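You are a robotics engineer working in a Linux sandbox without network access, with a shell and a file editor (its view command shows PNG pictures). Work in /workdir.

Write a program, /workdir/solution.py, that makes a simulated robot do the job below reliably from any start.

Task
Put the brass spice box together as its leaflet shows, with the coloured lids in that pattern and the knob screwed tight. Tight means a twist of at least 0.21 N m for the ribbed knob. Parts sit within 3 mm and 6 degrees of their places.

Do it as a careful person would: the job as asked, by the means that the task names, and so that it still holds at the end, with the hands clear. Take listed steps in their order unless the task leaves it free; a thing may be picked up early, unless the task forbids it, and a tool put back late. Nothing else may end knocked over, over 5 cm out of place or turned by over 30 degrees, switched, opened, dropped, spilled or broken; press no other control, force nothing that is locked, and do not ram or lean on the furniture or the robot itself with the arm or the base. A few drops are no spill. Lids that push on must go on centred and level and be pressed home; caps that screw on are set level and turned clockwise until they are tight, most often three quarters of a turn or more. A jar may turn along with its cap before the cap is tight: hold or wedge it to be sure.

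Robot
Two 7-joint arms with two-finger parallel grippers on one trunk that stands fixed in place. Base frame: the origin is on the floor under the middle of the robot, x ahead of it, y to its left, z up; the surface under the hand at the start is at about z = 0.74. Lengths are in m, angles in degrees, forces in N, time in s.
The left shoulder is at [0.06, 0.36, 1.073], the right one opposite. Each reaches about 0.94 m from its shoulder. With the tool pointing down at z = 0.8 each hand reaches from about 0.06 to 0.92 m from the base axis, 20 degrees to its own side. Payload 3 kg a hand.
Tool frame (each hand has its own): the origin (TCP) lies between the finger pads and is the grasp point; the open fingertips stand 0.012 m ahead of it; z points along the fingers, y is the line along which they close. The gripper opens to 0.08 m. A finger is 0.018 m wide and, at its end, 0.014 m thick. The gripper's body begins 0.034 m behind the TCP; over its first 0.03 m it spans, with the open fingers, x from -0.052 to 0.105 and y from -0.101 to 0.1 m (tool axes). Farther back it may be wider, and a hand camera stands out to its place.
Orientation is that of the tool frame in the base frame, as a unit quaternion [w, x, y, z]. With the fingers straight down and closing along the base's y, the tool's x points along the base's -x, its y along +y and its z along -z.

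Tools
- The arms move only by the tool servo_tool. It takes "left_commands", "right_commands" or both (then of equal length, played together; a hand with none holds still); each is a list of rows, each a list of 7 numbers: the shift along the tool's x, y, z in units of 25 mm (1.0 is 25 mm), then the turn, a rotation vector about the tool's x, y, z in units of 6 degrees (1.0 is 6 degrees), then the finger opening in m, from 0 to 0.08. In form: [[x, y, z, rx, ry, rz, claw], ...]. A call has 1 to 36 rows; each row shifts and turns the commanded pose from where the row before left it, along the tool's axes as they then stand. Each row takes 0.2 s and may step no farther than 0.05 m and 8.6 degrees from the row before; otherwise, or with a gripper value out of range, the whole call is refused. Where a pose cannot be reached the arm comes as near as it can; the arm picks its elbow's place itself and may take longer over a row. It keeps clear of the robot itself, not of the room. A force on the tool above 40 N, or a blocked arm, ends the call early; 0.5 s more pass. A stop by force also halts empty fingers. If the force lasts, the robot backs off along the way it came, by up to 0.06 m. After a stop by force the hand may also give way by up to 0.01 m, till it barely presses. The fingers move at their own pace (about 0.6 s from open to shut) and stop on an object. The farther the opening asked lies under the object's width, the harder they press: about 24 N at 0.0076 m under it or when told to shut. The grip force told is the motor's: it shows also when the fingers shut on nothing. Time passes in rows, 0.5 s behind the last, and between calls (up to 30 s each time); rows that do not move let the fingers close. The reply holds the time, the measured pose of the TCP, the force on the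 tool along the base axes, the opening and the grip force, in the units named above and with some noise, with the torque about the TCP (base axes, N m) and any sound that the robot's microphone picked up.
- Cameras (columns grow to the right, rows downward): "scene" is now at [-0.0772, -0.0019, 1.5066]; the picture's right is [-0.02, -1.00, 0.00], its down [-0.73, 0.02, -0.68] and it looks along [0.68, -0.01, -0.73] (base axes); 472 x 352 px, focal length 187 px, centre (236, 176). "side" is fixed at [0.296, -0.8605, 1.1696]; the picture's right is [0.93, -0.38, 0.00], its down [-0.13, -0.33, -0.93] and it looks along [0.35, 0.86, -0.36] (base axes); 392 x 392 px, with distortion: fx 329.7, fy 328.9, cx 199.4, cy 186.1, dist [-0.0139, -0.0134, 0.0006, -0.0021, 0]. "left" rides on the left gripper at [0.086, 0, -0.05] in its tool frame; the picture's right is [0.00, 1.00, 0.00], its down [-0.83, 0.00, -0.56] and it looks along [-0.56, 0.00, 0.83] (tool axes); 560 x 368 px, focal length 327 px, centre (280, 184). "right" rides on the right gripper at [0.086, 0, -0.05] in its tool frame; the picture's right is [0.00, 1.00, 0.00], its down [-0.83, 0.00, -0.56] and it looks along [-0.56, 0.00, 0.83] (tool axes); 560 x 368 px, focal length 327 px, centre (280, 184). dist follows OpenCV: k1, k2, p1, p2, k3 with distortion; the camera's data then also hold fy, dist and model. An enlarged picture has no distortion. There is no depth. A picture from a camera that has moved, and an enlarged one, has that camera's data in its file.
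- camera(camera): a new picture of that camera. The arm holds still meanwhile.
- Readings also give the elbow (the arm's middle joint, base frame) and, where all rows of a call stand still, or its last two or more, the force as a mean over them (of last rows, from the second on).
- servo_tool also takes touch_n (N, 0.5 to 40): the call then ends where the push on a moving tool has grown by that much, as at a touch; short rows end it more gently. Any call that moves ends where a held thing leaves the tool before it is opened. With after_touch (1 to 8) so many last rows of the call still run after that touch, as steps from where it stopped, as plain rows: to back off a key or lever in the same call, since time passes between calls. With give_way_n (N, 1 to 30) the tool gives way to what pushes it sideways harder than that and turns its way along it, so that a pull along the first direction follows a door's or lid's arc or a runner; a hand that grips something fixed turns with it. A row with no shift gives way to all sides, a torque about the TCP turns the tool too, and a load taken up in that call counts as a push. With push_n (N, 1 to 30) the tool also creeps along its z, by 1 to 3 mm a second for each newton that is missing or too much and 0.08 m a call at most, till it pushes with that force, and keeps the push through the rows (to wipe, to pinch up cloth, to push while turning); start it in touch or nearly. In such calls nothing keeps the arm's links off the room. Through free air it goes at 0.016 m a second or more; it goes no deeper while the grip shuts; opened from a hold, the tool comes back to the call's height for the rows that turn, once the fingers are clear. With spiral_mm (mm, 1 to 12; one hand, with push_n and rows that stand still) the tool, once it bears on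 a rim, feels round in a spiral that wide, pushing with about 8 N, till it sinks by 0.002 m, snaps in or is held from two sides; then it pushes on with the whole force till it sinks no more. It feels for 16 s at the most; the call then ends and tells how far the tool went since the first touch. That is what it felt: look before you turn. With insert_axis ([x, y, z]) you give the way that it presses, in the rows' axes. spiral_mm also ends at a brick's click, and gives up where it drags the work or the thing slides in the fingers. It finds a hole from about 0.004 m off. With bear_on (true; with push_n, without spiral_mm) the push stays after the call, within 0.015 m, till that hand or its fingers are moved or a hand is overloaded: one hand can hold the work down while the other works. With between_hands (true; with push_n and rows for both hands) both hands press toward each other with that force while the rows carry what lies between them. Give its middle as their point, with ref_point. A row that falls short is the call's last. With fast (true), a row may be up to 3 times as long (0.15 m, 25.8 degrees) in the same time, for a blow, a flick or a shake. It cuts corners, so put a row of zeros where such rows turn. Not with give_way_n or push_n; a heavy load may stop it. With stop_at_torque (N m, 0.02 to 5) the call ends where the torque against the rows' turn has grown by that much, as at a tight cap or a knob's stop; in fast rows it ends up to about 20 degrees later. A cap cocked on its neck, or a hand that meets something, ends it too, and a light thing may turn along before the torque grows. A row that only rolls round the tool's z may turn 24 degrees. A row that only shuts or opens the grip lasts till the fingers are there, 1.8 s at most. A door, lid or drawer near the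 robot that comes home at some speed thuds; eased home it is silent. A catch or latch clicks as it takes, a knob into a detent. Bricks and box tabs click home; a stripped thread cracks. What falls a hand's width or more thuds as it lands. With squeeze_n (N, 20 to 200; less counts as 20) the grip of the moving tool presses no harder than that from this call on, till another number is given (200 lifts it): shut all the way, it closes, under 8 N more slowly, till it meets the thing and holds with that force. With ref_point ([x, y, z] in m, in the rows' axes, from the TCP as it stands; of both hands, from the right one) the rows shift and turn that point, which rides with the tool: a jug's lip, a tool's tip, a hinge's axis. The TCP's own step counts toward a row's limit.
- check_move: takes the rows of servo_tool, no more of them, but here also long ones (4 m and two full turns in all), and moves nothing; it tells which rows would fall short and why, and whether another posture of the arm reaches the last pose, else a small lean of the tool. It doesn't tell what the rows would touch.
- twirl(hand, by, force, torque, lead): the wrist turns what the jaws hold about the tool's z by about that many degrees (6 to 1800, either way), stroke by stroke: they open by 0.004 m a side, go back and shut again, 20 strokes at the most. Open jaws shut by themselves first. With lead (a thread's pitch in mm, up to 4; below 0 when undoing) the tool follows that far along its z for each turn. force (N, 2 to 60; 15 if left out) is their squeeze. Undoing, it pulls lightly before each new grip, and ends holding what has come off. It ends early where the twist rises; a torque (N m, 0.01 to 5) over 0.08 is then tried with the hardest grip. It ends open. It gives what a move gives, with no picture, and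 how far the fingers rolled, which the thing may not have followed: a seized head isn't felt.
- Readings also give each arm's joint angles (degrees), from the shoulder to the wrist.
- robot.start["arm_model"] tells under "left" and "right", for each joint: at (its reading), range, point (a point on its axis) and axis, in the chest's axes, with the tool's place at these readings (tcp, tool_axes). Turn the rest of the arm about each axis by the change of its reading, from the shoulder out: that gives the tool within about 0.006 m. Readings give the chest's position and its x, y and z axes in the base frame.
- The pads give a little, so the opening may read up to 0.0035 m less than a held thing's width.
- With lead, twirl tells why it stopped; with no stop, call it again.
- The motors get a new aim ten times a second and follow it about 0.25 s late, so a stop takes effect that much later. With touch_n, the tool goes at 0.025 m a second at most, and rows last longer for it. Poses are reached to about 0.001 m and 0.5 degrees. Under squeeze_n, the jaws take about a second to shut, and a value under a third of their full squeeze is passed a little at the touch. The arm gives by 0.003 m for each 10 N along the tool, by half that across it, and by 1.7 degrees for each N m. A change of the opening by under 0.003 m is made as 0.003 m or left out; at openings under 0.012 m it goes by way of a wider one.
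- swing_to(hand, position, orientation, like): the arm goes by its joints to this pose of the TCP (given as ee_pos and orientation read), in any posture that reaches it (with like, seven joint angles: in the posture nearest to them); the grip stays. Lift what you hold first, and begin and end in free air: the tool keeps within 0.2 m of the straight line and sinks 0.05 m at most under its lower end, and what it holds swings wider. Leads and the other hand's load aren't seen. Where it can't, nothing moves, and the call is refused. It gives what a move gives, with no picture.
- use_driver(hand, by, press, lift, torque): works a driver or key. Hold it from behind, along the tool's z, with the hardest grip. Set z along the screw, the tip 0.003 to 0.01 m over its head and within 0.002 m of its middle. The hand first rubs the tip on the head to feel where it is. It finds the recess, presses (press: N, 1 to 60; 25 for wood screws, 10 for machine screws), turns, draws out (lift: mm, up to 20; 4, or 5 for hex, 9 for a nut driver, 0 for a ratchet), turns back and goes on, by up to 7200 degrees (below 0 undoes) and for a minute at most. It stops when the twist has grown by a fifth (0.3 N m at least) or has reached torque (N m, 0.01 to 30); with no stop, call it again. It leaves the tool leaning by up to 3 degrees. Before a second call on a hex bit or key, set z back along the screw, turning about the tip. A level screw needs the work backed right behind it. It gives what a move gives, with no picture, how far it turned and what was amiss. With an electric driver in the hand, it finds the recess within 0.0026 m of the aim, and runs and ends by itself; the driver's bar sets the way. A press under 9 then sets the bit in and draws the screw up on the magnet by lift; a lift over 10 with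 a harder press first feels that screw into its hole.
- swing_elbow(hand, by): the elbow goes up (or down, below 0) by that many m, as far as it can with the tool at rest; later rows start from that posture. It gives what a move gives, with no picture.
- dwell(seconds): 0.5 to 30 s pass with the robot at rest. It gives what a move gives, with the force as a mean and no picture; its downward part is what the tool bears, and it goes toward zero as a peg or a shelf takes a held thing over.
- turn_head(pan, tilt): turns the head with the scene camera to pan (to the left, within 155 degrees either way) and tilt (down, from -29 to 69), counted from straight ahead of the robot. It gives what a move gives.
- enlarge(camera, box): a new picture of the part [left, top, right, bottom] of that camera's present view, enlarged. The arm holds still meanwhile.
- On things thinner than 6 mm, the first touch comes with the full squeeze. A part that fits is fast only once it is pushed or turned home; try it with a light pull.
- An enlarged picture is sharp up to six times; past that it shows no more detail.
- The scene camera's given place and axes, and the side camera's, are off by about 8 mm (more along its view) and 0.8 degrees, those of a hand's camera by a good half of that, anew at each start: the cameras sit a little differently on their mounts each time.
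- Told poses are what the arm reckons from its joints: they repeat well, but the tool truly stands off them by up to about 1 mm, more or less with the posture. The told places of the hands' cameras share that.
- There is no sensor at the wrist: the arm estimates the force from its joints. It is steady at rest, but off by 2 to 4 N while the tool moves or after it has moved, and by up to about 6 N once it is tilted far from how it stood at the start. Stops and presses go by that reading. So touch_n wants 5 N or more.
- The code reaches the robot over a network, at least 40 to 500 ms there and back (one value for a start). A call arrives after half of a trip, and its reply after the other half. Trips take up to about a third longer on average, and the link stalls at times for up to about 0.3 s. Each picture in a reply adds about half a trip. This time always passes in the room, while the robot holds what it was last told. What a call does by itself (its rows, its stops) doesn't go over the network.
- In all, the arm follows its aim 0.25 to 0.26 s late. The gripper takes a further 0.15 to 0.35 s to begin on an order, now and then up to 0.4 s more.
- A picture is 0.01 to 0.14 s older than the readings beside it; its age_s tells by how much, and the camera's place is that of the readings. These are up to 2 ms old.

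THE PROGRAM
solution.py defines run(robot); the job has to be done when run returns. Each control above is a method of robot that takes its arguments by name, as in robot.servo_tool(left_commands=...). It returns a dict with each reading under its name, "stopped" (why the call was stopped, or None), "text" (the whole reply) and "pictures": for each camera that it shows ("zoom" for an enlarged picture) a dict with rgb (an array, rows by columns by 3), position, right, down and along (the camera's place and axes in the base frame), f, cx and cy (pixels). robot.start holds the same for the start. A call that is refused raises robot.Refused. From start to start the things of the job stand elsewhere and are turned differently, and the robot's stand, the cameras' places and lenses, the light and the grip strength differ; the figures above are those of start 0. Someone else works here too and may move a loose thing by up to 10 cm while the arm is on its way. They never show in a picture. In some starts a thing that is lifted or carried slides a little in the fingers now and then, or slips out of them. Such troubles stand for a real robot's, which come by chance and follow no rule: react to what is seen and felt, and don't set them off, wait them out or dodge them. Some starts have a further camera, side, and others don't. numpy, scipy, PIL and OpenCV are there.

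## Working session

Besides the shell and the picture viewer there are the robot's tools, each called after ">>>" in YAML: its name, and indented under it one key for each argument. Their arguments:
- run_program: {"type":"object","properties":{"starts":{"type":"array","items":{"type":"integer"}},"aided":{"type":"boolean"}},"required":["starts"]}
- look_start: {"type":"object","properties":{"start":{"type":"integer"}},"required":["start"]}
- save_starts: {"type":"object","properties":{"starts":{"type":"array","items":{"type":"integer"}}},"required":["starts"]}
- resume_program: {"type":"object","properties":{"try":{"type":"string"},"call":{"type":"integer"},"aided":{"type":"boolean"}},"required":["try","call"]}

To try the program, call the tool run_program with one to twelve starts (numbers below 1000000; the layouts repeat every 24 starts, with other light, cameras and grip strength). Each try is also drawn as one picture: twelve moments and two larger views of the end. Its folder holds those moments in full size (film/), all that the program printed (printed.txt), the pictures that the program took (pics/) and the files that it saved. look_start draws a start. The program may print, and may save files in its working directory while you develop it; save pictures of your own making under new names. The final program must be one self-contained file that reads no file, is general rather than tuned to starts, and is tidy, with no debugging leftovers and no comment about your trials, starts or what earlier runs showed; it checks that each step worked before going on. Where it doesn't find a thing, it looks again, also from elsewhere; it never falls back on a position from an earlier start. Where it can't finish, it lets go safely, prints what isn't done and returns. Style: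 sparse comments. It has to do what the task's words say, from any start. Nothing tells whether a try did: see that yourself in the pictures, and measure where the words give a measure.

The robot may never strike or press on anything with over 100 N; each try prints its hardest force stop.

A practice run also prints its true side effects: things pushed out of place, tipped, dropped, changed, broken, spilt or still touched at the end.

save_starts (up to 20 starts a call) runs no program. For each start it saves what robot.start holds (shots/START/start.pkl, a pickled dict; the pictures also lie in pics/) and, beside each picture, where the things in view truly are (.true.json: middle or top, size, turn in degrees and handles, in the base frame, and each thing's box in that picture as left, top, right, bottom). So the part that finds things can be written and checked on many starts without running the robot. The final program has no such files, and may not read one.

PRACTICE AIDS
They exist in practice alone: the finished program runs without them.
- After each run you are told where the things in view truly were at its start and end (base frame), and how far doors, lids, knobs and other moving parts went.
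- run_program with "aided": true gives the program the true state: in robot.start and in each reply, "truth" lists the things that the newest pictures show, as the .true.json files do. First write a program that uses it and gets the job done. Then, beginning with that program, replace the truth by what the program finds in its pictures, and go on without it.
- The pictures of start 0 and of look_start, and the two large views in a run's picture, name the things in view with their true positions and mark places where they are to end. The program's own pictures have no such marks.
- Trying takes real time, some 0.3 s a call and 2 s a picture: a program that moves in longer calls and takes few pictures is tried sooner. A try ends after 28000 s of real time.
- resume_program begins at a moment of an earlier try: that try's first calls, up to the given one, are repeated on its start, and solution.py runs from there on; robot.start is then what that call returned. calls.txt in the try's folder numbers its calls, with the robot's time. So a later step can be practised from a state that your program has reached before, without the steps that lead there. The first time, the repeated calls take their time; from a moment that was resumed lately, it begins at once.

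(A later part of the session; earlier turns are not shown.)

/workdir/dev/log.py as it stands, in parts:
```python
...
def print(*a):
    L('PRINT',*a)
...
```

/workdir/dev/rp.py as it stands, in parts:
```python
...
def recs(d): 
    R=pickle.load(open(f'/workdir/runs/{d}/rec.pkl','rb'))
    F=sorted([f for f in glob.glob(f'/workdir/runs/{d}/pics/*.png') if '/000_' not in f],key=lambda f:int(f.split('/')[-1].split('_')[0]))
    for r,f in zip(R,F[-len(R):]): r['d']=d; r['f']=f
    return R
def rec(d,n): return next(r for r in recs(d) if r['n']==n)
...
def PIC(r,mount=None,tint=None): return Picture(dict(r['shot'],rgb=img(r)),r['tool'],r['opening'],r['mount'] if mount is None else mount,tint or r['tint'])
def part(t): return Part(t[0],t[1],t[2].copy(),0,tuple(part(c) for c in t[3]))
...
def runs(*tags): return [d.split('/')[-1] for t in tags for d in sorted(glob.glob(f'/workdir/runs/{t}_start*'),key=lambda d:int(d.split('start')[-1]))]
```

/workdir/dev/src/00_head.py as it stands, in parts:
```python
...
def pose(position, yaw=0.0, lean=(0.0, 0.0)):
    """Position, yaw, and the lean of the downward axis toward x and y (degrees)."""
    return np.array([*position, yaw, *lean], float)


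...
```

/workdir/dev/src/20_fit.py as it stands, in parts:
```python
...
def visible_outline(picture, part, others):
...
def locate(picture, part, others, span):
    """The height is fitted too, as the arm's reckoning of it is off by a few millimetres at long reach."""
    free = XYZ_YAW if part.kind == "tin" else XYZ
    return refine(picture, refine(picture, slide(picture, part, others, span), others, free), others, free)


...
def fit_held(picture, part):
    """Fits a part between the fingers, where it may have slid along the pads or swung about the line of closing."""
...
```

```bash
cd /workdir/dev; cat src/50_arm.py src/60_bench.py src/65_plan.py
```

```text
class Mishap(Exception):
    """Something did not go as planned."""


def path_through(poses, step, turn=8.4):
    path = [poses[0]]
    for goal in poses[1:]:
        change = goal - path[-1]
        count = int(max(np.linalg.norm(change[:3]) / step, (abs(change[3]) + np.hypot(*change[4:])) / turn)) + 1
        path += list(path[-1] + change * np.arange(1, count + 1)[:, None] / count)
    return path


def frame_of(p):
    return np.vstack([np.c_[turn_of(p), p[:3]], [0, 0, 0, 1]])


def pose_of(frame, near_yaw):
    return pose_from(frame[:3, 3], frame[:3, :3], near_yaw)


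class Grip:
    """How a part sits between the fingers."""

    def __init__(self, part, tool):
        self.part = part
        self.frame = np.linalg.inv(frame_of(tool)) @ frame_of(pose(part.pose[:3], tool[3], part.pose[4:]))
        self.seeming = self.frame

    def part_at(self, tool):
        return self.part.moved(pose_of(frame_of(tool) @ self.frame, tool[3]))

    def tool_for(self, foot, yaw):
        return pose_of(frame_of(pose(foot, yaw)) @ np.linalg.inv(self.frame), yaw)

    def points(self):
        """The part's underside in the tool's axes."""
        return (self.frame[:3, 3] + disc(self.part.shape.radius, 0) @ self.frame[:3, :3].T) @ DOWN

    def remember(self, picture):
        """Notes how the part looks in this grip, so that only changes count later."""
        seen = fit_held(picture, self.part_at(picture.tool))
        if seen.score > 0.5:
            self.seeming = np.linalg.inv(frame_of(picture.tool)) @ frame_of(seen.pose)

    def follow(self, picture):
        """Takes up a slide or a swing in the fingers that is larger than the noise of the fit."""
        tool = frame_of(picture.tool)
        expected = pose_of(tool @ self.seeming, picture.tool[3])
        seen = fit_held(picture, self.part.moved(expected))
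        change = seen.pose - expected
        swung = np.hypot(*change[:2]) > 0.003 or np.hypot(*change[4:]) > 7
        if seen.score > 0.4 and (swung or abs(change[2]) > 0.002):
            change *= [swung, swung, 1, 0, swung, swung]
            seeming = np.linalg.inv(tool) @ frame_of(expected + change)
            self.frame, self.seeming = seeming @ np.linalg.inv(self.seeming) @ self.frame, seeming


class Arm:
    FLANGE, WRIST_OFFSET, STRETCH = 0.207, 0.088, 0.7194
    ROLL_RANGE = (-194, 104)

    def __init__(self, robot, side, readings):
        self.robot, self.side, self.readings = robot, side, readings
        self.sign = 1 if side == "left" else -1
        self.shoulder = np.array([0.06, 0.36 * self.sign, 1.073])
        self.parking = pose((0.4, 0.45 * self.sign, 1.05))
        self.claw = min(self.read("opening"), 0.08)
        self.mount, self.tint = np.zeros(6), None
        self.grip = None

    def read(self, name):
        return self.readings[f"{self.side}_{name}"]

    def call(self, name, **arguments):
        try:
            reply = getattr(self.robot, name)(**arguments)
        except self.robot.Refused as refusal:
            self.readings.update(self.robot.dwell(seconds=0.5))
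            raise Mishap(f"the robot refused a call: {refusal}") from refusal
        self.readings.update(reply)
        return reply

    @property
    def pose(self):
        w, x, y, z = self.read("orientation")
        position = np.array(self.read("ee_pos"))
        near_yaw = self.bearing(position) + self.sign * self.read("joint angles")[6]
        return pose_from(position, Rotation.from_quat([x, y, z, w]).as_matrix() @ DOWN, near_yaw)

    def points(self):
        hand = hand_points(self.read("opening"))
        return np.vstack([hand, self.grip.points()]) if self.grip else hand

    def bearing(self, p):
        return heading(p[:2] - self.shoulder[:2])

    def slack(self, p):
        """How much farther the arm could stretch from this pose."""
        along = tool_axes(p)[:, 2]
        line = p[:3] - self.FLANGE * along - self.shoulder
        ahead = line @ along
        return self.STRETCH - np.hypot(ahead, np.linalg.norm(line - ahead * along) - self.WRIST_OFFSET)

    def roll(self, p):
        """About where the last joint stands at this pose."""
        outward = (p[:3] - self.shoulder) @ turn_of(p)
        plain = p[3] - self.bearing(p)
        return self.sign * (plain + wrap(-heading(outward) - plain))

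    def yaws(self, p, spacing):
        low, high = sorted(self.bearing(p) + self.sign * np.array(self.ROLL_RANGE))
        return np.arange(low - 30, high + 30, spacing)

    def reaches(self, p, slack=0.01):
        return self.slack(p) > slack and self.ROLL_RANGE[0] < self.roll(p) < self.ROLL_RANGE[1]

    def rows(self, path):
        rows = []
        for start, end in zip(path, path[1:]):
            axes = tool_axes(start)
            turn = Rotation.from_matrix(axes.T @ tool_axes(end)).as_rotvec(degrees=True)
            rows.append(np.r_[(end - start)[:3] @ axes / 0.025, turn / 6, self.claw].tolist())
        return rows

    def can_pass(self, poses):
        rows = self.rows(path_through([self.pose, *poses], 0.12, 25))
        return len(rows) <= 36 and "fall short" not in self.call("check_move", **{f"{self.side}_commands": rows})["text"]

    def play(self, rows, **options):
        """Returns why the arm stopped, if it did."""
        stopped = None
        while rows and not stopped:
            stopped = self.call("servo_tool", **{f"{self.side}_commands": rows[:36]}, **options)["stopped"]
            rows = rows[36:]
        if self.grip and ("left the tool" in (stopped or "") or self.read("opening") < 0.6 * self.grip.part.shape.grip_width):
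            part, self.grip = self.grip.part, None
            raise Mishap(f"the {part} slipped out of the fingers")
        return stopped

    def move(self, *poses, step=0.04, **options):
        return self.play(self.rows(path_through([self.pose, *poses, poses[-1]], step)), **options)

    def go(self, *poses, step=0.04):
        stopped = self.move(*poses, step=step)
        if stopped or self.miss(poses[-1]) > 0.012:
            raise Mishap(f"the {self.side} arm fell short: {stopped}")

    def miss(self, goal):
        """The distance to a pose, with a degree counted as a millimetre."""
        return np.linalg.norm((goal - self.pose) / POSE_UNITS) / 1000

    def settle(self, goal, within=0.0005):
        for _ in range(3):
            if self.miss(goal) > within:
                self.go(goal, step=0.015)

    def feel(self, goal, force=7):
        """Moves slowly to the goal or to a touch, and returns how far it stays off."""
        for touch in (force, force + 3):
            if not self.move(goal, step=0.004, touch_n=touch) or np.linalg.norm((goal - self.pose)[:3]) < 0.003:
                break
        return np.linalg.norm((goal - self.pose)[:3])

    def still(self, count, **options):
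        return self.play([[0.0] * 6 + [self.claw]] * count, **options)

    def press_down(self, force, count, **options):
        self.still(count, push_n=force, insert_axis=(-tool_axes(self.pose)[2]).tolist(), **options)

    def twist(self, angle, step, lead=0.0, **options):
        """Rolls the hand, clockwise as seen from above, after a small step ahead."""
        count = int(abs(angle) / step) + 1
        rows = [[0, 0, lead / 0.025, 0, 0, 0]] + [[0, 0, 0, 0, 0, angle / count / 6]] * count + [[0] * 6]
        return self.play([[*map(float, row), self.claw] for row in rows], **options)

    def set_claw(self, opening, **options):
        if opening != self.claw:
            self.claw, self.grip = opening, None
            self.still(2, **options)

    def close_on(self, part, **options):
        self.set_claw(0.0, **options)
        if abs(self.read("opening") + 0.0015 - part.shape.grip_width) > 0.0035:
            raise Mishap(f"the fingers did not close on the {part}")

    def look(self):
        shot = self.call("camera", camera=self.side)["pictures"][self.side]
        picture = Picture(shot, self.pose, self.read("opening"), self.mount, self.tint)
        self.tint = picture.tint
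        return picture


WORKSPACE = ((0.22, -0.62), (1.02, 0.62))
FOOT_HEIGHTS = {"cup": TIN_FLOOR, "lid": 0.032, "cover": TIN_SHOULDER, "washer": TIN_SHOULDER + BOSS_TOP,
                "knob": TIN_SHOULDER + BOSS_TOP + 0.006}


def steps_for(pattern):
    """The parts in the leaflet's order, each at its place in the tin's frame."""
    order = [("cup", "brass", seat) for seat in SEATS]
    order += [("lid", colour, seat) for colour, seat in zip(["white", *pattern], SEATS)]
    order += [("cover", "brass", SEATS[0]), ("washer", "orange", SEATS[0]), ("knob", "brass", SEATS[0])]
    return [Part(kind, colour, pose([*seat, FOOT_HEIGHTS[kind]])) for kind, colour, seat in order]


def alike(part, other):
    return (part.kind, part.colour) == (other.kind, other.colour)


class Bench:
    """What is known of the things on the table."""

    def __init__(self):
        self.tin, self.steps = None, None
        self.boards, self.loose, self.clutter, self.foreign, self.mistaken = [], [], [], [], []

    @property
    def todo(self):
        return [step for step in self.steps if step not in self.tin.contents]

    def things(self, but=None):
        if self.tin is None:
            return []
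        fitted = [self.tin.holding(step) for step in self.tin.contents if step is not but]
        return [part for part in (self.tin, *fitted, *self.loose, *self.clutter) if part is not but]

    def room(self, points, poses, but=None):
        return clearance(points, poses, self.things(but), self.boards)

    def read_leaflet(self, pictures):
        self.boards = find_boards(pictures)
        pattern = read_pattern(pictures, self.boards)
        if pattern is None:
            raise Mishap("the leaflet cannot be read")
        self.steps = steps_for(pattern)

    def find_tin(self, pictures):
        found = candidates(pictures, "tin", "brass", *WORKSPACE)
        if not found:
            raise Mishap("the tin is not in view")
        self.tin = found[0]

    def place_tin(self, seen):
        self.tin = seen.moved([*seen.xy, TABLE, *seen.pose[3:]])

    def follow_tin(self, pictures):
        """Makes sure of the tin's pose, and finds it again if it was moved."""
        def best_view(tin):
            return max(pictures, key=lambda p: p.shows(hull_of(tin, 0)).mean() - np.linalg.norm(p.eye - tin.pose[:3]))

        fits = [locate(best_view(self.tin), self.tin, (), 0.004)]
        if fits[0].score < 0.45:
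            top = self.tin.outermost()
            found = candidates(pictures, top.kind, "brass", top.xy - 0.15, top.xy + 0.15, top.pose[2])
            for tin in [self.tin] + [self.tin.at(spot.xy) for spot in found[:3]]:
                fits.append(locate(best_view(tin), turn_tin(best_view(tin), tin), (), 0.003))
        best = max(fits, key=lambda tin: tin.score + 0.05 * (tin is fits[0]))
        if best.score < 0.3:
            raise Mishap("the tin is not in view")
        self.place_tin(best)

    def strikes(self, part):
        return sum(alike(part, other) and gap(part.xy, other.xy) < 0.012 for other in self.mistaken)

    def is_foreign(self, part):
        """Whether something that is not of this kit stood here from the beginning."""
        return any(gap(part.xy, post.xy) < 0.012 for post in self.foreign)

    def take_stock(self, pictures):
        """Finds the parts that still lie on the table."""
        def blank(corners):
            for picture in pictures:
                picture.blank(corners)

        for corners in [board.corners(0.002) for board in self.boards] + [hull_of(self.tin, 0.002)]:
            blank(corners)
        wanted = Counter((step.kind, step.colour) for step in self.todo)
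        self.loose = []
        for group in ([key for key in wanted if key[0] == "cover"], [key for key in wanted if key[0] != "cover"]):
            found = [part for key in group for part in candidates(pictures, *key, *WORKSPACE)]
            for part in found:
                part.score -= 0.25 * self.is_foreign(part)
            for part in sorted(found, key=lambda part: 0.25 * self.strikes(part) - part.score):
                taken = any(gap(part.xy, other.xy) < 0.7 * (part.shape.radius + other.shape.radius) for other in self.loose)
                if wanted[part.kind, part.colour] and part.score > 0.5 and not taken:
                    wanted[part.kind, part.colour] -= 1
                    self.loose.append(part)
            for part in self.loose:
                blank(hull_of(part, 0.004))
        self.clutter = find_clutter(pictures)
        self.foreign = self.foreign or self.clutter


HOVER, LIFT, STROKE = 0.06, 0.046, 180
TILTS = (0, 8, 16, 24, -8, -16, -24, -32, -40, -46, -52, -55, -58, -61)


def wide_opening(part, across=0.0):
    return part.shape.grip_width + 0.015 + 2 * abs(across)


def release_opening(part):
    return part.shape.grip_width + (0.004 if part.kind == "cup" else 0.009)


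def grasp_pose(part, yaw, tilt=0, aside=0.0, across=0.0):
    """The fingers close along a level line; a tilted hand takes the part with the low corner of its pads."""
    p = pose((0, 0, 0), yaw, tilt * unit(yaw))
    axes = tool_axes(p)
    contact = axes @ [aside + 0.006 * np.clip(-4 * axes[2, 0], -1, 1), across, FINGERTIP]
    drop = 0.009 * abs(axes[2, 0]) - FINGERTIP * axes[2, 2]
    return shifted(p, part.pose[:3] + [-contact[0], -contact[1], part.shape.grip_height + drop])


def ranked(poses, rooms, ample, costs):
    """The poses that touch nothing, those with more room and less cost first."""
    merits = np.minimum(rooms, ample) * 1000 - costs
    return [poses[index] for index in np.argsort(-merits) if rooms[index] > 0.001]


@dataclass
class Plan:
    arm: Arm
    part: Part
    grasps: list
    receivers: tuple = ()
    across: float = 0.0


class Planner:
    def __init__(self, bench, arms):
        self.bench, self.arms = bench, arms

    def grasps(self, arm, part, tilts=(0,), aside=0.0, across=0.0, things=None):
        """A tilted hand reaches farther, and the arm's model errs on the safe side for it."""
        poses = [grasp_pose(part, yaw, tilt, aside, across)
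                 for tilt in tilts for yaw in arm.yaws(part.pose, 7.5 - abs(tilt) / 12)]
        poses = [p for p in poses if arm.reaches(p, 0.01 - 0.0003 * np.hypot(*p[4:]))]
        things = self.bench.things(part) if things is None else things
        hand = hand_points(wide_opening(part, across))
        rooms = np.min([clearance(hand, [backed(p, back) for p in poses], things, self.bench.boards)
                        for back in (0, 0.025, HOVER)], 0)
        blind = clearance(SIGHT_LINE, poses, things, ()) < 0.003
        return ranked(poses, rooms, 0.01, 6 * blind + [0.12 * np.hypot(*p[4:]) + 0.01 * abs(arm.roll(p) + 30)
                                                       + 300 * max(0.012 - arm.slack(p), 0) for p in poses])

    def fittings(self, arm, step, grip):
        """Poses of the tool that set a held part in its place."""
        foot = self.bench.tin.holding(step).pose[:3]
        poses = [grip.tool_for(foot, yaw) for yaw in arm.yaws(foot, 5)]
        poses = [p for p in poses if arm.reaches(p) and (step.kind != "knob" or arm.reaches(turned(p, -STROKE)))]
        rooms = self.bench.room(hand_points(release_opening(step)), poses)
        midway = -STROKE / 2 if step.kind == "knob" else 0
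        return ranked(poses, rooms, 0.005, [0.004 * abs(arm.roll(turned(p, midway)) + 45) for p in poses])

    def best_aside(self, arm, step):
        """How far off the middle of the pads to hold a part, so that the fingers fit beside its place; or None."""
        best, most = None, 0.0
        for aside in (0.0, 0.004, -0.004) if step.kind == "cup" else (0.0,):
            poses = self.fittings(arm, step, Grip(step, grasp_pose(step, 0, 0, aside)))[:1]
            room = min(self.bench.room(hand_points(release_opening(step)), poses).max(initial=0), 0.004)
            if room > most + 0.0005:
                best, most = aside, room
        return best

    def plans(self, step):
        """Ways to go on: fit a part directly, or else bring one nearer, or else clear what is in its way.

        A part at the edge of reach is taken off the middle, so that one finger draws it in as the jaws close.
        """
        parts = [part for part in self.bench.loose if alike(part, step)]
        asides = {arm: aside for arm in self.arms if (aside := self.best_aside(arm, step)) is not None}
        if not parts or not asides:
            raise Mishap(f"no {step} is in reach of its place" if parts else f"no {step} is to be seen")
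        pairs = sorted(itertools.product(self.arms, parts), key=lambda pair: gap(pair[0].shoulder, pair[1].xy))
        for arm, part in pairs:
            if arm in asides:
                yield Plan(arm, part, self.grasps(arm, part, aside=asides[arm]))
        spare = (0.08 - wide_opening(step)) / 2
        for across, (arm, part) in itertools.product(spare * np.array([0, 0.5, -0.5, 1, -1]), pairs):
            yield Plan(arm, part, self.grasps(arm, part, TILTS, across=across), tuple(asides), across)
        for arm, part in pairs:
            fixed = [thing for thing in self.bench.things(part) if thing not in self.bench.loose]
            for grasp in self.grasps(arm, part, TILTS, things=fixed)[:1]:
                hand = hand_points(wide_opening(part))
                for other in self.bench.loose:
                    if other is not part and clearance(hand, [grasp, backed(grasp, 0.025)], [other], ()).min() < 0.004:
                        yield Plan(arm, other, self.grasps(arm, other, TILTS), tuple(self.arms))

    def free_spots(self, arm, grip, tool, receivers):
        """Poses of the tool that set a held part down, well apart from other things and near enough for a receiver."""
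        start = grip.part_at(tool).xy
        feet = box_corners(np.arange(0.36, 0.72, 0.02), np.arange(-0.4, 0.41, 0.02), [TABLE])
        footprint, hand = disc(grip.part.shape.radius + 0.025, 0), hand_points(wide_opening(grip.part))
        for foot in sorted(feet, key=lambda foot: gap(foot, start)):
            if gap(foot, grip.part.xy) > 0.07 and any(gap(foot, other.shoulder) < 0.75 for other in receivers):
                poses = [p for turn in sorted(range(-120, 121, 20), key=abs)
                         if arm.reaches(p := grip.tool_for(foot, tool[3] + turn))]
                if poses and self.bench.room(footprint, [pose(foot + [0, 0, 0.004])], grip.part) > 0.002:
                    if self.bench.room(hand, [poses[0], backed(poses[0], 0.03)], grip.part).min() > 0.008:
                        yield poses[0]

    def routes(self, arm, goal):
        """Clear ways from the hand's pose to the goal, the low and direct ones first."""
        start, points = arm.pose, arm.points()
        needed = min(0.01, *(self.bench.room(points, [start, goal]) - 0.002))
        for pull, rise in sorted(itertools.product((0, 0.08, 0.18), (0, 0.015, 0.03, 0.05, 0.08, 0.14)), key=sum):
            level = min(start[2], goal[2]) + rise
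            ends = [raised(p, max(level - p[2], 0)) for p in (start, goal)]
            inner = [shifted(p, -unit(arm.bearing(p)) * np.clip(gap(p, arm.shoulder) - 0.55, 0, pull)) for p in ends]
            via = [start, ends[0], *inner, ends[1], goal]
            via = [p for before, p in zip(via, via[1:]) if not np.allclose(before, p)] or [goal]
            if self.bench.room(points, path_through([start, *via], 0.012, 6)).min() > needed:
                yield via
```

```bash
cd /workdir/dev; cat src/70_job.py; cat log.py
```

```text
SURVEY_VIEWS = (((0.64, 0.2, 1.1), -5), ((0.45, 0.2, 1.08), -25), ((0.62, 0.45, 1.1), -5))
SURVEY_SHIFTS = ((0, 0), (-0.05, -0.09), (0.01, 0.07), (-0.09, 0.03))
THREAD_PITCH, THREAD_LENGTH = 0.00125, 0.009
TIGHT_TWIST, STOP_TWIST = 0.21, 0.42
MISHAP_LIMIT, PICK_LIMIT = 25, 70


class Job:
    def __init__(self, robot):
        readings = dict(robot.start)
        self.arms = [Arm(robot, side, readings) for side in ("right", "left")]
        self.bench = Bench()
        self.planner = Planner(self.bench, self.arms)
        self.surveys = self.picks = 0
        self.calibrated = self.tight = False

    def other(self, arm):
        return self.arms[arm is self.arms[0]]

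    def travel(self, arm, goals, before=lambda goal: (goal,)):
        """Heads for the first goal in reach. Of the poses that lead up to it, the hand stops at the first."""
        for goal in itertools.islice(goals, 8):
            first, *rest = before(goal)
            for via in itertools.islice(self.planner.routes(arm, first), 4):
                if arm.can_pass([*via, *rest]):
                    arm.go(*via)
                    return goal
        return None

    def visit(self, arm, goals, before=lambda goal: (goal,)):
        goal = self.travel(arm, goals, before)
        if goal is None:
            raise Mishap(f"the {arm.side} hand finds no clear way")
        return goal

    def park(self, arm):
        if arm.miss(arm.parking) > 0.02:
            self.visit(arm, [arm.parking])

    def survey(self):
        shift = SURVEY_SHIFTS[self.surveys % len(SURVEY_SHIFTS)]
        self.surveys += 1
        views = {}
        for arm in self.arms:
            self.park(self.other(arm))
            arm.set_claw(0.0)
            views[arm] = []
            for (x, y, z), lean in SURVEY_VIEWS:
                self.visit(arm, [pose((x + shift[0], arm.sign * (y + shift[1]), z), 0, (lean, 0))])
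                views[arm].append(arm.look())
        pictures = [picture for arm in self.arms for picture in views[arm]]
        if self.calibrated:
            self.bench.follow_tin(pictures)
        else:
            self.bench.read_leaflet(pictures)
            self.bench.find_tin(pictures)
            for arm in reversed(self.arms):
                self.calibrate(arm, views[arm])
            self.bench.read_leaflet(pictures)
            self.calibrated = True
        self.bench.take_stock(pictures)

    def calibrate(self, arm, survey):
        """Looks at the tin from four sides, to learn its pose and how the hand's camera is mounted."""
        self.park(self.other(arm))
        tin, pictures = self.bench.tin, []
        for turn, z, back, side in ((90, 0.92, 0.04, -0.07), (0, 0.86, 0, 0), (-90, 0.92, 0.04, 0.07), (-180, 0.86, 0, 0)):
            yaw = arm.bearing(tin.pose) + arm.sign * turn
            reach = tin.xy - back * unit(yaw) + side * arm.sign * unit(yaw + 90) - arm.shoulder[:2]
            x, y = arm.shoulder[:2] + reach * min(1, 0.68 / np.linalg.norm(reach))
            self.visit(arm, [pose((min(x, 0.64), y, z), yaw + arm.sign * ease) for ease in (0, -0.15 * turn)])
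            pictures.append(arm.look())
        mount, tin = calibrate([*pictures, survey[1]], tin)
        if tin.score < 0.45:
            raise Mishap("the views of the tin do not agree")
        arm.mount = mount
        self.bench.tin = tin.moved(pose(tin.pose[:3], -90 + wrap(tin.pose[3] + 90, 60)))
        for picture in survey:
            picture.set_mount(mount)

    def recognise(self, picture, part, span):
        seen = locate(picture, part, self.bench.things(part), span)
        colours = likeness(picture, part.kind, part.colour, seen.pose[None, :3])[0]
        if seen.score < 0.45 or colours < (0.25 if part.kind == "cover" else 0.45):
            self.bench.mistaken.append(part)
            raise Mishap(f"the {part} is not where it was seen")
        return seen

    def pick(self, plan):
        arm = plan.arm
        self.park(self.other(arm))
        arm.set_claw(wide_opening(plan.part, plan.across))
        grasp = self.travel(arm, plan.grasps, lambda p: (backed(p, HOVER), p, raised(p, LIFT)))
        if grasp is not None:
            self.take(arm, plan.part, grasp)
        return grasp is not None

    def take(self, arm, part, grasp):
        """From above the part, closes in on it, grips it and lifts it."""
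        near = part.shape.height - part.shape.grip_height + 0.008
        for span in (0.01, 0.003):
            shift = (self.recognise(arm.look(), part, span).pose - part.pose)[:3]
            grasp, part.pose = shifted(grasp, shift), shifted(part.pose, shift)
            arm.settle(backed(grasp, near))
        if arm.feel(grasp) > 0.003:
            raise Mishap(f"the fingers met something beside the {part}")
        arm.close_on(part)
        picture = arm.look()
        self.bench.loose = [other for other in self.bench.loose if other is not part]
        closing = tool_axes(picture.tool)[:2, 1]
        centred = part.at(part.xy + closing * ((picture.tool[:2] - part.xy) @ closing))
        seen = locate(picture, centred, (), 0.003)
        arm.grip = Grip(seen if seen.score > 0.5 else centred, picture.tool)
        arm.grip.remember(picture)
        arm.go(raised(arm.pose, LIFT), step=0.02)

    def set_down(self, arm, receivers):
        grip = arm.grip
        spots = self.planner.free_spots(arm, grip, arm.pose, receivers)
        tool = self.visit(arm, spots, lambda p: (raised(p, LIFT), p, backed(p, HOVER)))
        foot = grip.part_at(tool).pose[:3]
        grip.follow(arm.look())
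        tool = grip.tool_for(foot, tool[3])
        arm.go(raised(tool, 0.012), step=0.02)
        arm.feel(raised(tool, -0.002))
        arm.set_claw(wide_opening(grip.part))
        self.bench.loose.append(grip.part.moved(pose(foot)))
        arm.go(backed(tool, HOVER), step=0.02)

    def aim(self, picture, step, held):
        """Where the held part's foot has to go, measured on what it is to rest on."""
        bench = self.bench
        tin = locate(picture, bench.tin, [*bench.loose, held], 0.005)
        if tin.score < 0.3:
            raise Mishap("the tin is not where it was seen")
        bench.place_tin(tin)
        place = tin.holding(step)
        if step.kind in ("cup", "cover"):
            return place.pose[:3]
        kind = "cup" if step.kind == "lid" else "cover"
        below = next(inner for inner in tin.contents if inner.kind == kind and gap(inner.xy, step.xy) < 0.01)
        others, seen = [*bench.things(below), held], tin.holding(below)
        if kind == "cover":
            seen = replace(locate(picture, seen, others, 0.003), kind="stud")
        seen = refine(picture, refine(picture, slide(picture, seen, others, 0.002), others), others)
        if seen.score < 0.3:
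            raise Mishap(f"the {below} is not where it was put")
        return seen.pose[:3] + [0, 0, step.pose[2] - below.pose[2] + THREAD_LENGTH * (step.kind == "knob")]

    def insert(self, arm, step):
        """Lowers the held part into its place, and returns the tool's pose there."""
        grip = arm.grip
        tool = self.visit(arm, self.planner.fittings(arm, step, grip), lambda p: (raised(p, LIFT), p))
        for attempt in range(4):
            picture = arm.look()
            grip.follow(picture)
            tool = grip.tool_for(self.aim(picture, step, grip.part_at(picture.tool)), tool[3])
            arm.settle(raised(tool, 0.021))
            arm.feel(raised(tool, -0.003))
            home = tool[2] + (0.0006 + 0.0005 * attempt if step.kind == "knob" else 0.003)
            if attempt and arm.pose[2] > home:
                arm.press_down(6, 3, spiral_mm=3)
            if arm.pose[2] < home:
                return tool
            arm.go(raised(tool, LIFT), step=0.02)
        raise Mishap(f"the {step} does not go into its place")

    def fit(self, arm, step):
        for _ in range(3):
            tool = self.insert(arm, step)
            place = step.moved(pose(arm.grip.part_at(tool).pose[:3]))
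            if step.kind == "knob":
                start = arm.pose
                for _ in range(3):
                    self.stroke(arm, step, start, 23)
                place.pose[2] -= 1.5 * THREAD_PITCH
            arm.set_claw(wide_opening(step) if step.kind == "knob" else release_opening(step))
            arm.go(raised(arm.pose, HOVER), step=0.02)
            if self.sits(arm.look(), place):
                self.bench.tin.contents += (step,)
                return
            self.take(arm, place, tool)
        raise Mishap(f"the {step} does not stay in its place")

    def sits(self, picture, place, but=None):
        seen = locate(picture, place, self.bench.things(but), 0.005)
        return seen.score > 0.35 and gap(seen.xy, place.xy) < 0.003 and seen.pose[2] < place.pose[2] + 0.003

    def hold_cover(self, arm):
        """Lays the shut fingers on the cover's rim from the arm's own side, and keeps pressing."""
        def pressing(angle):
            tip = [*(self.bench.tin.xy + 0.086 * unit(angle)), TABLE + TIN_SHOULDER + GLASS_TOP + 0.009]
            return backed(pose(tip, angle, -78 * unit(angle)), FINGERTIP)

        arm.set_claw(0.0)
        poses = [pressing(arm.sign * angle) for angle in (90, 110, 70, 130)]
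        poses = ranked(poses, self.bench.room(HAND_BODY, poses), 0.01, [0.01 * abs(abs(p[3]) - 90) for p in poses])
        press = self.visit(arm, poses, lambda p: (raised(backed(p, 0.08), 0.04), raised(p, 0.012)))
        arm.go(raised(press, 0.012), step=0.02)
        if not 0.008 < arm.feel(raised(press, -0.015), 8) < 0.022:
            raise Mishap("the hand did not find the cover's rim")
        arm.press_down(12, 8, bear_on=True)

    def stroke(self, arm, knob, start, pace):
        """Turns the knob by half a turn, and tells whether it bore a firm twist."""
        arm.close_on(knob, squeeze_n=30)
        stopped = arm.twist(STROKE, pace, THREAD_PITCH * STROKE / 360, stop_at_torque=STOP_TWIST)
        loaded = arm.read("wrist_torque")[2]
        arm.set_claw(wide_opening(knob))
        released = abs(loaded - arm.read("wrist_torque")[2])
        arm.twist(arm.pose[3] - start[3], 23)
        arm.settle(start)
        return "torque" in (stopped or "") or released > TIGHT_TWIST

    def tighten(self):
        bench, knob = self.bench, self.bench.steps[-1]
        arm = min(self.arms, key=lambda arm: arm.miss(bench.tin.pose) if arm.slack(bench.tin.holding(knob).pose) > 0.02 else 9)
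        self.park(self.other(arm))
        arm.set_claw(wide_opening(knob))
        grip = Grip(knob, raised(grasp_pose(knob, 0), 0.002))
        start = self.visit(arm, self.planner.fittings(arm, knob, grip), lambda p: (raised(p, HOVER), p))
        self.hold_cover(self.other(arm))
        start = grip.tool_for(self.knob_place(arm.look()).pose[:3], start[3])
        arm.settle(raised(start, 0.025))
        if arm.feel(start) > 0.003:
            raise Mishap("the fingers met something beside the knob")
        firm = 0
        for stroke in range(22):
            firm += self.stroke(arm, knob, start, 23 if stroke < 7 else 9)
            if firm == 3:
                break
        else:
            raise Mishap("the knob does not get tight")
        arm.go(raised(start, HOVER), step=0.02)
        picture = arm.look()
        if not self.sits(picture, self.knob_place(picture), knob):
            raise Mishap("the knob does not sit on its washer")
        self.tight = True

    def knob_place(self, picture):
        """Where the knob belongs when it is screwed home, measured on the cover."""
        bench = self.bench
        cover, _, knob = bench.steps[-3:]
        bench.place_tin(locate(picture, bench.tin, (), 0.005))
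        seen = locate(picture, bench.tin.holding(cover), bench.things(cover), 0.002)
        if seen.score < 0.3:
            raise Mishap("the cover is not where it was put")
        return knob.moved(raised(seen.pose, knob.pose[2] - cover.pose[2]))

    def look_around(self, arm, spot):
        """Pictures of a spot from three sides."""
        self.park(self.other(arm))
        arm.set_claw(0.0)
        pictures, outward, tilts = [], arm.bearing(spot), np.array([0, 15, 30, 45])
        for turn in (60, -45, -150):
            poses = [backed(pose(spot, outward + arm.sign * turn, tilt * unit(outward)), 0.11) for tilt in tilts]
            rooms = self.bench.room(arm.points(), poses) * [arm.reaches(p) for p in poses]
            if self.travel(arm, ranked(poses, rooms, 0.01, 0.1 * tilts)) is not None:
                pictures.append(arm.look())
        return pictures

    def advance(self):
        step = self.bench.todo[0]
        self.picks += 1
        for plan in self.planner.plans(step):
            if plan.grasps and self.pick(plan):
                return self.set_down(plan.arm, plan.receivers) if plan.receivers else self.fit(plan.arm, step)
        raise Mishap(f"no {step} can be taken")

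    def withdraw(self):
        """Puts down what is held and takes both hands up and away."""
        for arm in self.arms:
            if arm.miss(arm.parking) < 0.02:
                continue
            if arm.grip:
                arm.move(raised(arm.pose, 0.02), step=0.02)
                self.set_down(arm, self.arms)
            elif arm.claw == 0 and arm.read("opening") > 0.002:
                arm.set_claw(min(arm.read("opening") + 0.008, 0.08))
            if arm.pose[2] < TABLE + 0.2:
                arm.move(raised(arm.pose, 0.04), step=0.02)
            self.park(arm)

    def work(self):
        for _ in range(MISHAP_LIMIT):
            try:
                self.withdraw()
                self.survey()
                while self.bench.todo and self.picks < PICK_LIMIT:
                    self.advance()
                if not self.bench.todo:
                    self.tighten()
                return
            except Mishap as mishap:
                print(f"Looking again, as {mishap}.")

    def finish(self):
        for _ in range(2):
            with suppress(Mishap):
                self.withdraw()
        for arm in self.arms:
            if arm.grip:
                with suppress(Mishap):
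                    arm.feel(raised(arm.pose, TABLE - arm.grip.part_at(arm.pose).pose[2]))
                    arm.set_claw(release_opening(arm.grip.part))
                    arm.go(raised(arm.pose, HOVER), step=0.02)
        if self.tight:
            print("The spice box is put together and its knob is tight.")
        else:
            left = ", ".join(map(str, self.bench.todo)) if self.calibrated else "all parts"
            print(f"Not done: {'fitting ' + left + '; ' if left else ''}tightening the knob.")


def run(robot):
    job = Job(robot)
    try:
        job.work()
    finally:
        job.finish()


# ---------------- development logging ----------------
import pickle, time, traceback, builtins
_f=open('log.txt','w'); _rec=[]; _S={'n':0,'truth':{},'clock':0,'mis':0}
def L(*a): _f.write(f"[{_S['n']} {_S['clock']:.0f}s] "+' '.join(map(str,a))+'\n'); _f.flush()
def print(*a):
    L('PRINT',*a)
def r4(p): return '('+' '.join(f'{v:.4f}' for v in p[:3])+' '+' '.join(f'{v:.1f}' for v in p[3:])+')'
def tr(part):
    key={'cup':'spice cup','lid':part.colour+' cup lid','stud':'cover'}.get(part.kind,part.kind)
    c=[t for t in _S['truth'] if key in t['name'] and (part.kind!='cup' or 'lid' not in t['name'])]
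    if not c: return ''
    t=min(c,key=lambda t:gap(t['centre'],part.xy)); e=(part.xy-t['centre'][:2])*1000
    return f"T[err {e[0]:.1f} {e[1]:.1f} dz {(part.pose[2]-t['foot_top_z'][0])*1000:.1f} tilt {t['tilt']}]"
_call=Arm.call
def call(self,name,**kw):
    _S['n']+=1; r=_call(self,name,**kw); _S['clock']=r.get('clock',_S['clock'])
    if name=='camera':
        _S['truth']=r.get('truth') or []
        sh={k:v for k,v in r['pictures'][self.side].items() if k!='rgb'}
        _rec.append(dict(n=_S['n'],side=self.side,shot=sh,tool=self.pose,opening=self.read('opening'),mount=self.mount,tint=self.tint,truth=_S['truth'],fits=[])); _S['pic']=_rec[-1]
    elif name=='check_move':
        if 'fall short' in r['text']: L('  check:',r['text'][:200])
    else:
        o={k:v for k,v in kw.items() if 'commands' not in k and k!='insert_axis'}
        if r['stopped'] or o or _S.get('v'): L('   ',self.side[0],o,r4(self.pose),'F',self.read('wrist_force'),'tz',self.read('wrist_torque')[2],'op',self.read('opening'),'|',str(r['stopped'])[:90])
    return r
Arm.call=call
def _plain(p): return (p.kind,p.colour,p.pose.copy(),[_plain(c) for c in p.contents])
_locate=locate
def locate(picture,part,others,span,free=None):
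    if part.kind=='rim': return _locate(picture,part,others,span)
    s=_locate(picture,part,others,span); _S['pic']['fits'].append((_plain(part),[_plain(o) for o in others if o.kind!='post'],span,free,_plain(s),s.score))
    lk=f"like {likeness(picture,s.kind,s.colour,s.pose[None,:3])[0][0]:.2f}" if s.kind!='stud' else ''
    L('  locate',s,r4(s.pose),'moved',np.round((s.pose-part.pose)[:3]*1000,1),f'score {s.score:.2f}',lk,tr(s)); return s
_fit_held=fit_held
def fit_held(picture,part):
    s=_fit_held(picture,part); _S['pic']['fits'].append((_plain(part),[],0,'held',_plain(s),s.score))
    L('  held',s,'d',np.round((s.pose-part.pose)[:3]@tool_axes(picture.tool)*1000,1),np.round((s.pose-part.pose)[4:],1),f'score {s.score:.2f}',tr(s)); return s
def wrap_(cls,name,before=None,after=None):
    f=getattr(cls,name)
    def g(self,*a,**k):
        if before: L(before(self,*a))
        r=f(self,*a,**k)
        if after: L(after(self,r,*a))
        return r
    setattr(cls,name,g)
wrap_(Job,'pick',lambda s,p:f"PICK {p.arm.side} {p.part} {r4(p.part.pose)} n{len(p.grasps)} {r4(p.grasps[0])} room {s.bench.room(hand_points(wide_opening(p.part,p.across)),p.grasps[:1],p.part)[0]*1000:.0f} {'stage %.3f'%p.across if p.receivers else ''}")
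wrap_(Job,'set_down',lambda s,a,r:'SETDOWN')
wrap_(Job,'insert',None,lambda s,r,a,st:f"IN {st} {r4(r)} off {np.round((a.pose-r)[:3]*1000,1)} room {s.bench.room(hand_points(release_opening(st)),[r])[0]*1000:.1f}")
wrap_(Job,'calibrate',None,lambda s,r,a,v:f"CAL {a.side} {np.round(a.mount[:3]*1000,1)} {np.round(np.degrees(a.mount[3:]),2)} {r4(s.bench.tin.pose)} {s.bench.tin.score:.2f} {tr(s.bench.tin)}")
wrap_(Job,'survey',None,lambda s,r:f"SURVEY posts {len(s.bench.clutter)} boards {[(b.right.round(2).tolist(),b.left.round(2).tolist()) for b in s.bench.boards]} "+'; '.join(f"{p} {p.xy.round(3)} {p.score:.2f}" for p in s.bench.loose)+f" MISSING {Counter(map(str,s.bench.todo))-Counter(map(str,s.bench.loose))}")
_screw=Job.stroke
def screw(self,*a):
    _S['v']=1
    try: return _screw(self,*a)
    finally: _S['v']=0
Job.stroke=screw
MISHAP_LIMIT=12
def run(robot):
    job=Job(robot); t0=time.process_time()
    for f in (job.work,job.finish):
        try: f()
        except Exception: L(traceback.format_exc())
    L('END todo',[str(s) for s in job.bench.todo] if job.bench.steps and job.bench.tin else None,'tight',job.tight,'cpu',round(time.process_time()-t0))
    pickle.dump(_rec,open('rec.pkl','wb'))
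```

```bash
cd /workdir/dev; cat rp.py fl.py t_f1.py rep.py e10.py; ls ../runs | tail -30
```

```text
from util import *
import time,sys
exec(''.join(open(f).read() for f in sorted(glob.glob('/workdir/dev/src/*.py'))))
def recs(d): 
    R=pickle.load(open(f'/workdir/runs/{d}/rec.pkl','rb'))
    F=sorted([f for f in glob.glob(f'/workdir/runs/{d}/pics/*.png') if '/000_' not in f],key=lambda f:int(f.split('/')[-1].split('_')[0]))
    for r,f in zip(R,F[-len(R):]): r['d']=d; r['f']=f
    return R
def rec(d,n): return next(r for r in recs(d) if r['n']==n)
def img(r): return cv2.imread(r['f'])[:,:,::-1]
def PIC(r,mount=None,tint=None): return Picture(dict(r['shot'],rgb=img(r)),r['tool'],r['opening'],r['mount'] if mount is None else mount,tint or r['tint'])
def part(t): return Part(t[0],t[1],t[2].copy(),0,tuple(part(c) for c in t[3]))
def draw(p,parts,k=1.0,others=()):
    im=cv2.resize(np.clip(p.rgb,0,255).astype(np.uint8),None,fx=k,fy=k,interpolation=cv2.INTER_CUBIC)
    for q in parts:
        pts,_=visible_outline(p,q,others)
        for u,v in p.project(placed(pts,q.pose))*k: cv2.circle(im,(int(u),int(v)),1,(0,255,255),-1)
    return im[::-1,::-1]
def show(r,k=1.0): return draw(PIC(r),[part(f[4]) for f in r['fits']],k)
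def runs(*tags): return [d.split('/')[-1] for t in tags for d in sorted(glob.glob(f'/workdir/runs/{t}_start*'),key=lambda d:int(d.split('start')[-1]))]
from rp import *
def cases(tag):
    for d in runs(tag):
        R={r['n']:r for r in recs(d)}
        for what,kind,spot,ns,tin,loose in pickle.load(open(f'/workdir/runs/{d}/shots.pkl','rb')):
            yield d,what,kind,spot,[R[n] for n in ns],part(tin),[part(p) for p in loose]
def crop(p,im,c,h=90):
    u,v=p.project(c).astype(int); return cv2.copyMakeBorder(np.ascontiguousarray(im[::-1,::-1]),300,300,300,300,0)[300+v-h:300+v+h,300+u-h:300+u+h][::-1,::-1]
from fl import *
sel=sys.argv[1]; ims=[]
for d,what,kind,spot,rs,tin,loose in cases('021'):
    if what!=sel or len(rs)<3: continue
    ps=[PIC(r) for r in rs]; t=time.time()
    known=[replace(tin,contents=())]+[tin.holding(c) for c in tin.contents]+[q for q in loose if gap(q.xy,spot)>0.01]
    if what=='table':
        g=box_corners(np.arange(-.08,.08,.004),np.arange(-.08,.08,.004),[0])+spot
        qs=[PIC(r) for r in rs]
        for p in qs:
            for k in known:
                if k.kind in('tin','cover'): p.blank(hull_of(k,0.003))
        v,seen=seen_mean(qs,{'lid':'any','washer':'orange'}.get(kind,'brass'),g[:,None]+ring(0.008,0,6)); v=v.mean(1)*seen.all(1)
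        if v.max()<0.6: continue
        c=g[v>v.max()-0.05]; c=c[np.linalg.norm(c-c[np.argmin(np.linalg.norm(c-spot,axis=1))],axis=1)<0.03].mean(0); line=np.arange(-0.02,0.021,0.002); spots=box_corners(line+c[0],line+c[1],[TABLE])
    else:
        line=np.arange(-0.08,0.081,0.0025); spots=box_corners(line,line,TABLE+np.arange(0.004,0.04,0.003)); spots=spots[np.hypot(*spots[:,:2].T)<0.08]+[*tin.xy,0]
    q=find_fallen(ps,Part(kind,'',pose(spot)),spots,known); m=middle_of(q)
    T=min(rs[-1]['truth'],key=lambda t:np.linalg.norm(m-t['centre']))
    print(d[9:],kind,f"s{q.score:.2f} lean {np.hypot(*q.pose[4:]):.0f} low {(m[2]-q.shape.depth(q.shape.height/2,np.hypot(*q.pose[4:]))-TABLE)*1000:.1f} {time.time()-t:.0f}s",'' if kind in('knob','washer') else (T['name'],T['tilt'],np.round((m-T['centre'])*1000)))
    ims.append(cv2.resize(crop(ps[1],draw(ps[1],[q],1,known),m,65),(200,200),interpolation=cv2.INTER_CUBIC))
save(sel,grid(ims,7))
import sys,re,glob
tag=sys.argv[1]
for d in sorted(glob.glob(f'/workdir/runs/{tag}_start*'),key=lambda d:int(d.split('start')[-1])):
    try: ls=open(d+'/log.txt').read().split('\n')
    except: print(d,'no log'); continue
    ev=[]; o=[]
    for a,b in zip(ls,ls[1:]):
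        if 'stop_at_torque' in a and ' tz ' in b:
            g=lambda l:(float(re.search(r'tz (\S+)',l)[1]),float(re.search(r'\(\S+ \S+ \S+ (\S+)',l)[1]))
            (t1,y1),(t2,y2)=g(a),g(b); o.append(f"{(t1-t2)*100:.0f}"+('' if a.endswith('None') else '!'))
    pr=[l.split(' ')[0][1:]+':'+l.split('as ',1)[-1][:48].replace('the ','') for l in ls if 'PRINT' in l]
    end=[l for l in ls if 'END' in l]
    print(d.split('start')[-1],end[0][:90] if end else 'NOEND','TB' if any('Traceback' in l for l in ls) else '','| tw',len(o),' '.join(o[-6:]),'|','; '.join(pr))
def run(robot):
    job=Job(robot); b=job.bench; rng=np.random.default_rng(int(abs(robot.start['right_ee_pos'][0])*1e4)); shots=[]
    def grab(kind):
        for part in sorted([p for p in b.loose if p.kind==kind and not getattr(p,'x',0)],key=lambda p:gap(p.xy,b.tin.xy)):
            arm=min(job.arms,key=lambda a:gap(a.shoulder,part.xy))
            if job.pick(Plan(arm,part,job.planner.grasps(arm,part))): return arm,part
    def record(arm,spot,kind,what):
        arm=min(job.arms,key=lambda a:gap(a.shoulder,spot)); k=len(_rec); job.look_around(arm,spot)
        shots.append((what,kind,np.array(spot),[r['n'] for r in _rec[k:]],_plain(b.tin),[_plain(p) for p in b.loose]))
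    def toss(kind):
        arm,part=grab(kind)
        feet=sorted(box_corners(np.arange(0.4,0.62,0.02),np.arange(-0.3,0.31,0.02),[TABLE]),key=lambda f:gap(f,part.xy))
        foot=next(f for f in feet if b.room(disc(0.05,0),[pose(f+[0,0,0.004])])>0.002)
        yaw=arm.bearing(foot)+arm.sign*rng.uniform(-190,-150)
        tilt={'cup':-78,'lid':-100,'knob':-70,'washer':-88}[kind]
        job.visit(arm,[pose(foot+[0,0,0.075+0.02*(kind=='lid')],yaw,(tilt+e)*unit(yaw)) for e in (0,8)]+[pose(foot+[0,0,0.09],yaw+arm.sign*e,tilt*unit(yaw+arm.sign*e)) for e in (30,60,90)])
        arm.set_claw(0.07); arm.go(raised(arm.pose,0.05))
        q=Part('cup','brass',pose(foot)); q.x=1; b.loose.append(q); record(arm,foot+[0,0,0.015],kind,'table')
    def spill(kind):
        arm,part=grab(kind); xy=b.tin.xy+rng.uniform(0.015,0.065)*unit(rng.uniform(0,360))
        job.visit(arm,[arm.grip.tool_for([*xy,TABLE+FOOT_HEIGHTS[kind]+LIFT],arm.bearing(xy)-30*arm.sign)])
        arm.set_claw(0.07); arm.go(raised(arm.pose,0.05)); record(arm,np.r_[b.tin.xy,TABLE+0.03],kind,'tin')
    try:
        job.survey()
        mode=rng.integers(2)
        for _ in range(3+3*mode):
            try: job.advance()
            except Mishap as m: L('PRINT',m); job.withdraw(); job.survey()
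        for f,k in [(toss,'cup')]*(1-mode)+[(toss,'lid'),(toss,'lid'),(toss,'knob'),(toss,'lid'),(toss,'washer'),(spill,'cup'),(spill,'lid'),(spill,'lid')]:
            try: f(k)
            except (Mishap,TypeError,StopIteration) as m: L('PRINT',repr(m)); job.withdraw()
        job.withdraw(); job.survey()
    except Exception: L(traceback.format_exc())
    pickle.dump(_rec,open('rec.pkl','wb')); pickle.dump(shots,open('shots.pkl','wb'))
016_start22
016_start4
016_start5
016_start6
016_start8
016_start9
017_start0
018_start1
018_start3
019_start0
019_start10
019_start16
019_start2
019_start21
019_start5
019_start6
019_start9
020_start24
020_start26
020_start30
020_start33
020_start34
020_start40
020_start43
020_start44
020_start45
021_start12
021_start2
021_start21
021_start5
```

```bash
cd /workdir/dev; cat > t_up.py <<'E'
from rp import *
import collections
S=collections.defaultdict(list)
for d in runs(*sys.argv[1:])[:4]:
    for r in recs(d):
        if not r['fits']: continue
        p=PIC(r)
        for a,o,span,free,s,sc in r['fits']:
            a=part(a)
            if a.kind=='tin' and r['n']%3: continue
            q=fit_held(p,a) if free=='held' else locate(p,a,[part(x) for x in o],span)
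            S[a.kind,free=='held'].append((sc,q.score,np.linalg.norm((q.pose-s[2])[:3])*1000,d[9:],r['n']))
for k,v in S.items():
    a=np.array([x[:3] for x in v]); print(k,len(v),'old',np.percentile(a[:,0],[0,5,50]).round(2),'new',np.percentile(a[:,1],[0,5,50]).round(2),'d',np.percentile(a[:,2],[50,95,100]).round(1),[(x[3:],round(x[0],2),round(x[1],2),round(x[2],1)) for x in v if x[1]<x[0]-0.15][:4])
E
time python t_up.py 020
```

```text
('cup', False) 160 old [0.12 0.25 0.83] new [0.12 0.28 0.85] d [0.4 2.8 5. ] []
('cup', True) 62 old [0.55 0.76 0.87] new [0.55 0.76 0.87] d [0. 0. 0.] []
('tin', False) 22 old [0.43 0.44 0.56] new [0.   0.02 0.54] d [0.3 8.  8.2] [(('24', 207), 0.65, 0.43, np.float64(8.2)), (('24', 279), 0.63, 0.0, np.float64(0.5)), (('24', 309), 0.6, 0.0, np.float64(0.2)), (('24', 471), 0.68, 0.49, np.float64(8.0))]
('lid', False) 78 old [0.59 0.75 0.87] new [0.61 0.76 0.88] d [0.4 1.4 2. ] []
('lid', True) 39 old [0.66 0.74 0.88] new [0.66 0.74 0.88] d [0. 0. 0.] []
('cover', False) 12 old [0.64 0.66 0.72] new [0.55 0.58 0.72] d [0.  0.2 0.5] []
('cover', True) 4 old [0.48 0.51 0.7 ] new [0.53 0.55 0.65] d [0.  0.4 0.5] []
('washer', False) 8 old [0.65 0.65 0.8 ] new [0.86 0.87 0.97] d [0.4 1.1 1.2] []
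('washer', True) 4 old [0.92 0.93 0.95] new [0.84 0.84 0.85] d [0.5 0.7 0.8] []
('knob', False) 13 old [0.61 0.68 0.81] new [0.64 0.67 0.82] d [0.4 1.2 1.5] []
('knob', True) 6 old [0.68 0.69 0.78] new [0.69 0.7  0.78] d [0.1 0.3 0.3] []
real	0m26.235s
user	0m25.943s
sys	0m0.435s
```

```bash
cd /workdir/dev; cat > t_x.py <<'E'
from rp import *
for n in (207,279):
  r=rec('020_start24',n); p=PIC(r)
  for a,o,span,free,s,sc in r['fits']:
    a=part(a); print(a,a.pose.round(4),len(a.contents),[str(part(x)) for x in o][-3:],span,free,sc, s[2].round(4))
    if a.kind=='tin':
        o=[part(x) for x in o]
        print(len(visible_outline(p,a,o)[0]),len(visible_outline(p,a,())[0]), locate(p,a,o,span).pose.round(4), p.eye)
E
python t_x.py; grep -n "\[207 \|\[279 " ../runs/020_start24/log.txt
```

```text
tin [ 4.853000e-01 -9.000000e-04  7.400000e-01 -1.055561e+02  0.000000e+00
  0.000000e+00] 5 [] 0.004 None 0.6522241234779358 [ 4.84200e-01  3.00000e-04  7.40000e-01 -1.05108e+02  0.00000e+00
  0.00000e+00]
236 236 [ 4.820000e-01  5.500000e-03  7.460000e-01 -1.067255e+02  0.000000e+00
  0.000000e+00] [0.48717095 0.35482645 1.1569062 ]
tin [ 4.838000e-01  2.000000e-04  7.400000e-01 -1.053748e+02  0.000000e+00
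  0.000000e+00] 5 [] 0.004 None 0.6320265531539917 [ 4.840000e-01  7.000000e-04  7.400000e-01 -1.052717e+02  0.000000e+00
  0.000000e+00]
0 0 [ 4.838000e-01  2.000000e-04  7.400000e-01 -1.053748e+02  0.000000e+00
  0.000000e+00] [0.44800342 0.47451376 1.15543762]
65:[207 282s]   locate tin (0.4842 0.0003 0.7400 -105.1 0.0 0.0) moved [-1.   1.2] score 0.65 like 0.99 T[err -0.8 1.3 dz 0.0 tilt 0]
66:[207 282s] SURVEY posts 220 boards [([0.81, -0.22], [0.83, 0.21]), ([0.81, -0.87], [0.81, -0.55])] cover [0.598 0.25 ] 0.92; red lid [ 0.397 -0.302] 1.00; knob [0.748 0.178] 1.00; green lid [ 0.766 -0.35 ] 0.97; white lid [0.652 0.028] 0.96; green lid [ 0.757 -0.071] 0.94; cup [ 0.817 -0.278] 0.91; blue lid [ 0.676 -0.059] 0.87; red lid [ 0.943 -0.275] 0.86; blue lid [ 0.718 -0.26 ] 0.84; orange washer [0.766 0.268] 0.79; cup [0.739 0.031] 0.96 MISSING Counter()
67:[207 282s] PICK left cup (0.7390 0.0310 0.7400 0.0 0.0 0.0) n39 (0.7390 0.0310 0.7730 -54.9 0.0 0.0) room 25 
81:[279 367s]   locate tin (0.4840 0.0007 0.7400 -105.3 0.0 0.0) moved [0.2 0.5] score 0.63 like 0.98 T[err -1.0 1.7 dz 0.0 tilt 0]
82:[279 367s] SURVEY posts 213 boards [([0.81, -0.22], [0.83, 0.21]), ([0.81, -0.87], [0.81, -0.55])] cover [0.598 0.25 ] 0.92; knob [0.745 0.178] 1.00; red lid [ 0.397 -0.302] 0.99; white lid [0.652 0.028] 0.98; green lid [ 0.766 -0.35 ] 0.97; cup [ 0.79  -0.245] 0.96; cup [ 0.529 -0.62 ] 0.92; blue lid [ 0.718 -0.26 ] 0.91; green lid [ 0.757 -0.071] 0.90; red lid [ 0.943 -0.275] 0.85; blue lid [ 0.676 -0.059] 0.81; orange washer [0.766 0.268] 0.80 MISSING Counter()
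83:[279 367s] PICK right cup (0.5290 -0.6200 0.7400 0.0 0.0 0.0) n40 (0.5290 -0.6200 0.7730 17.0 0.0 0.0) room 13 
```

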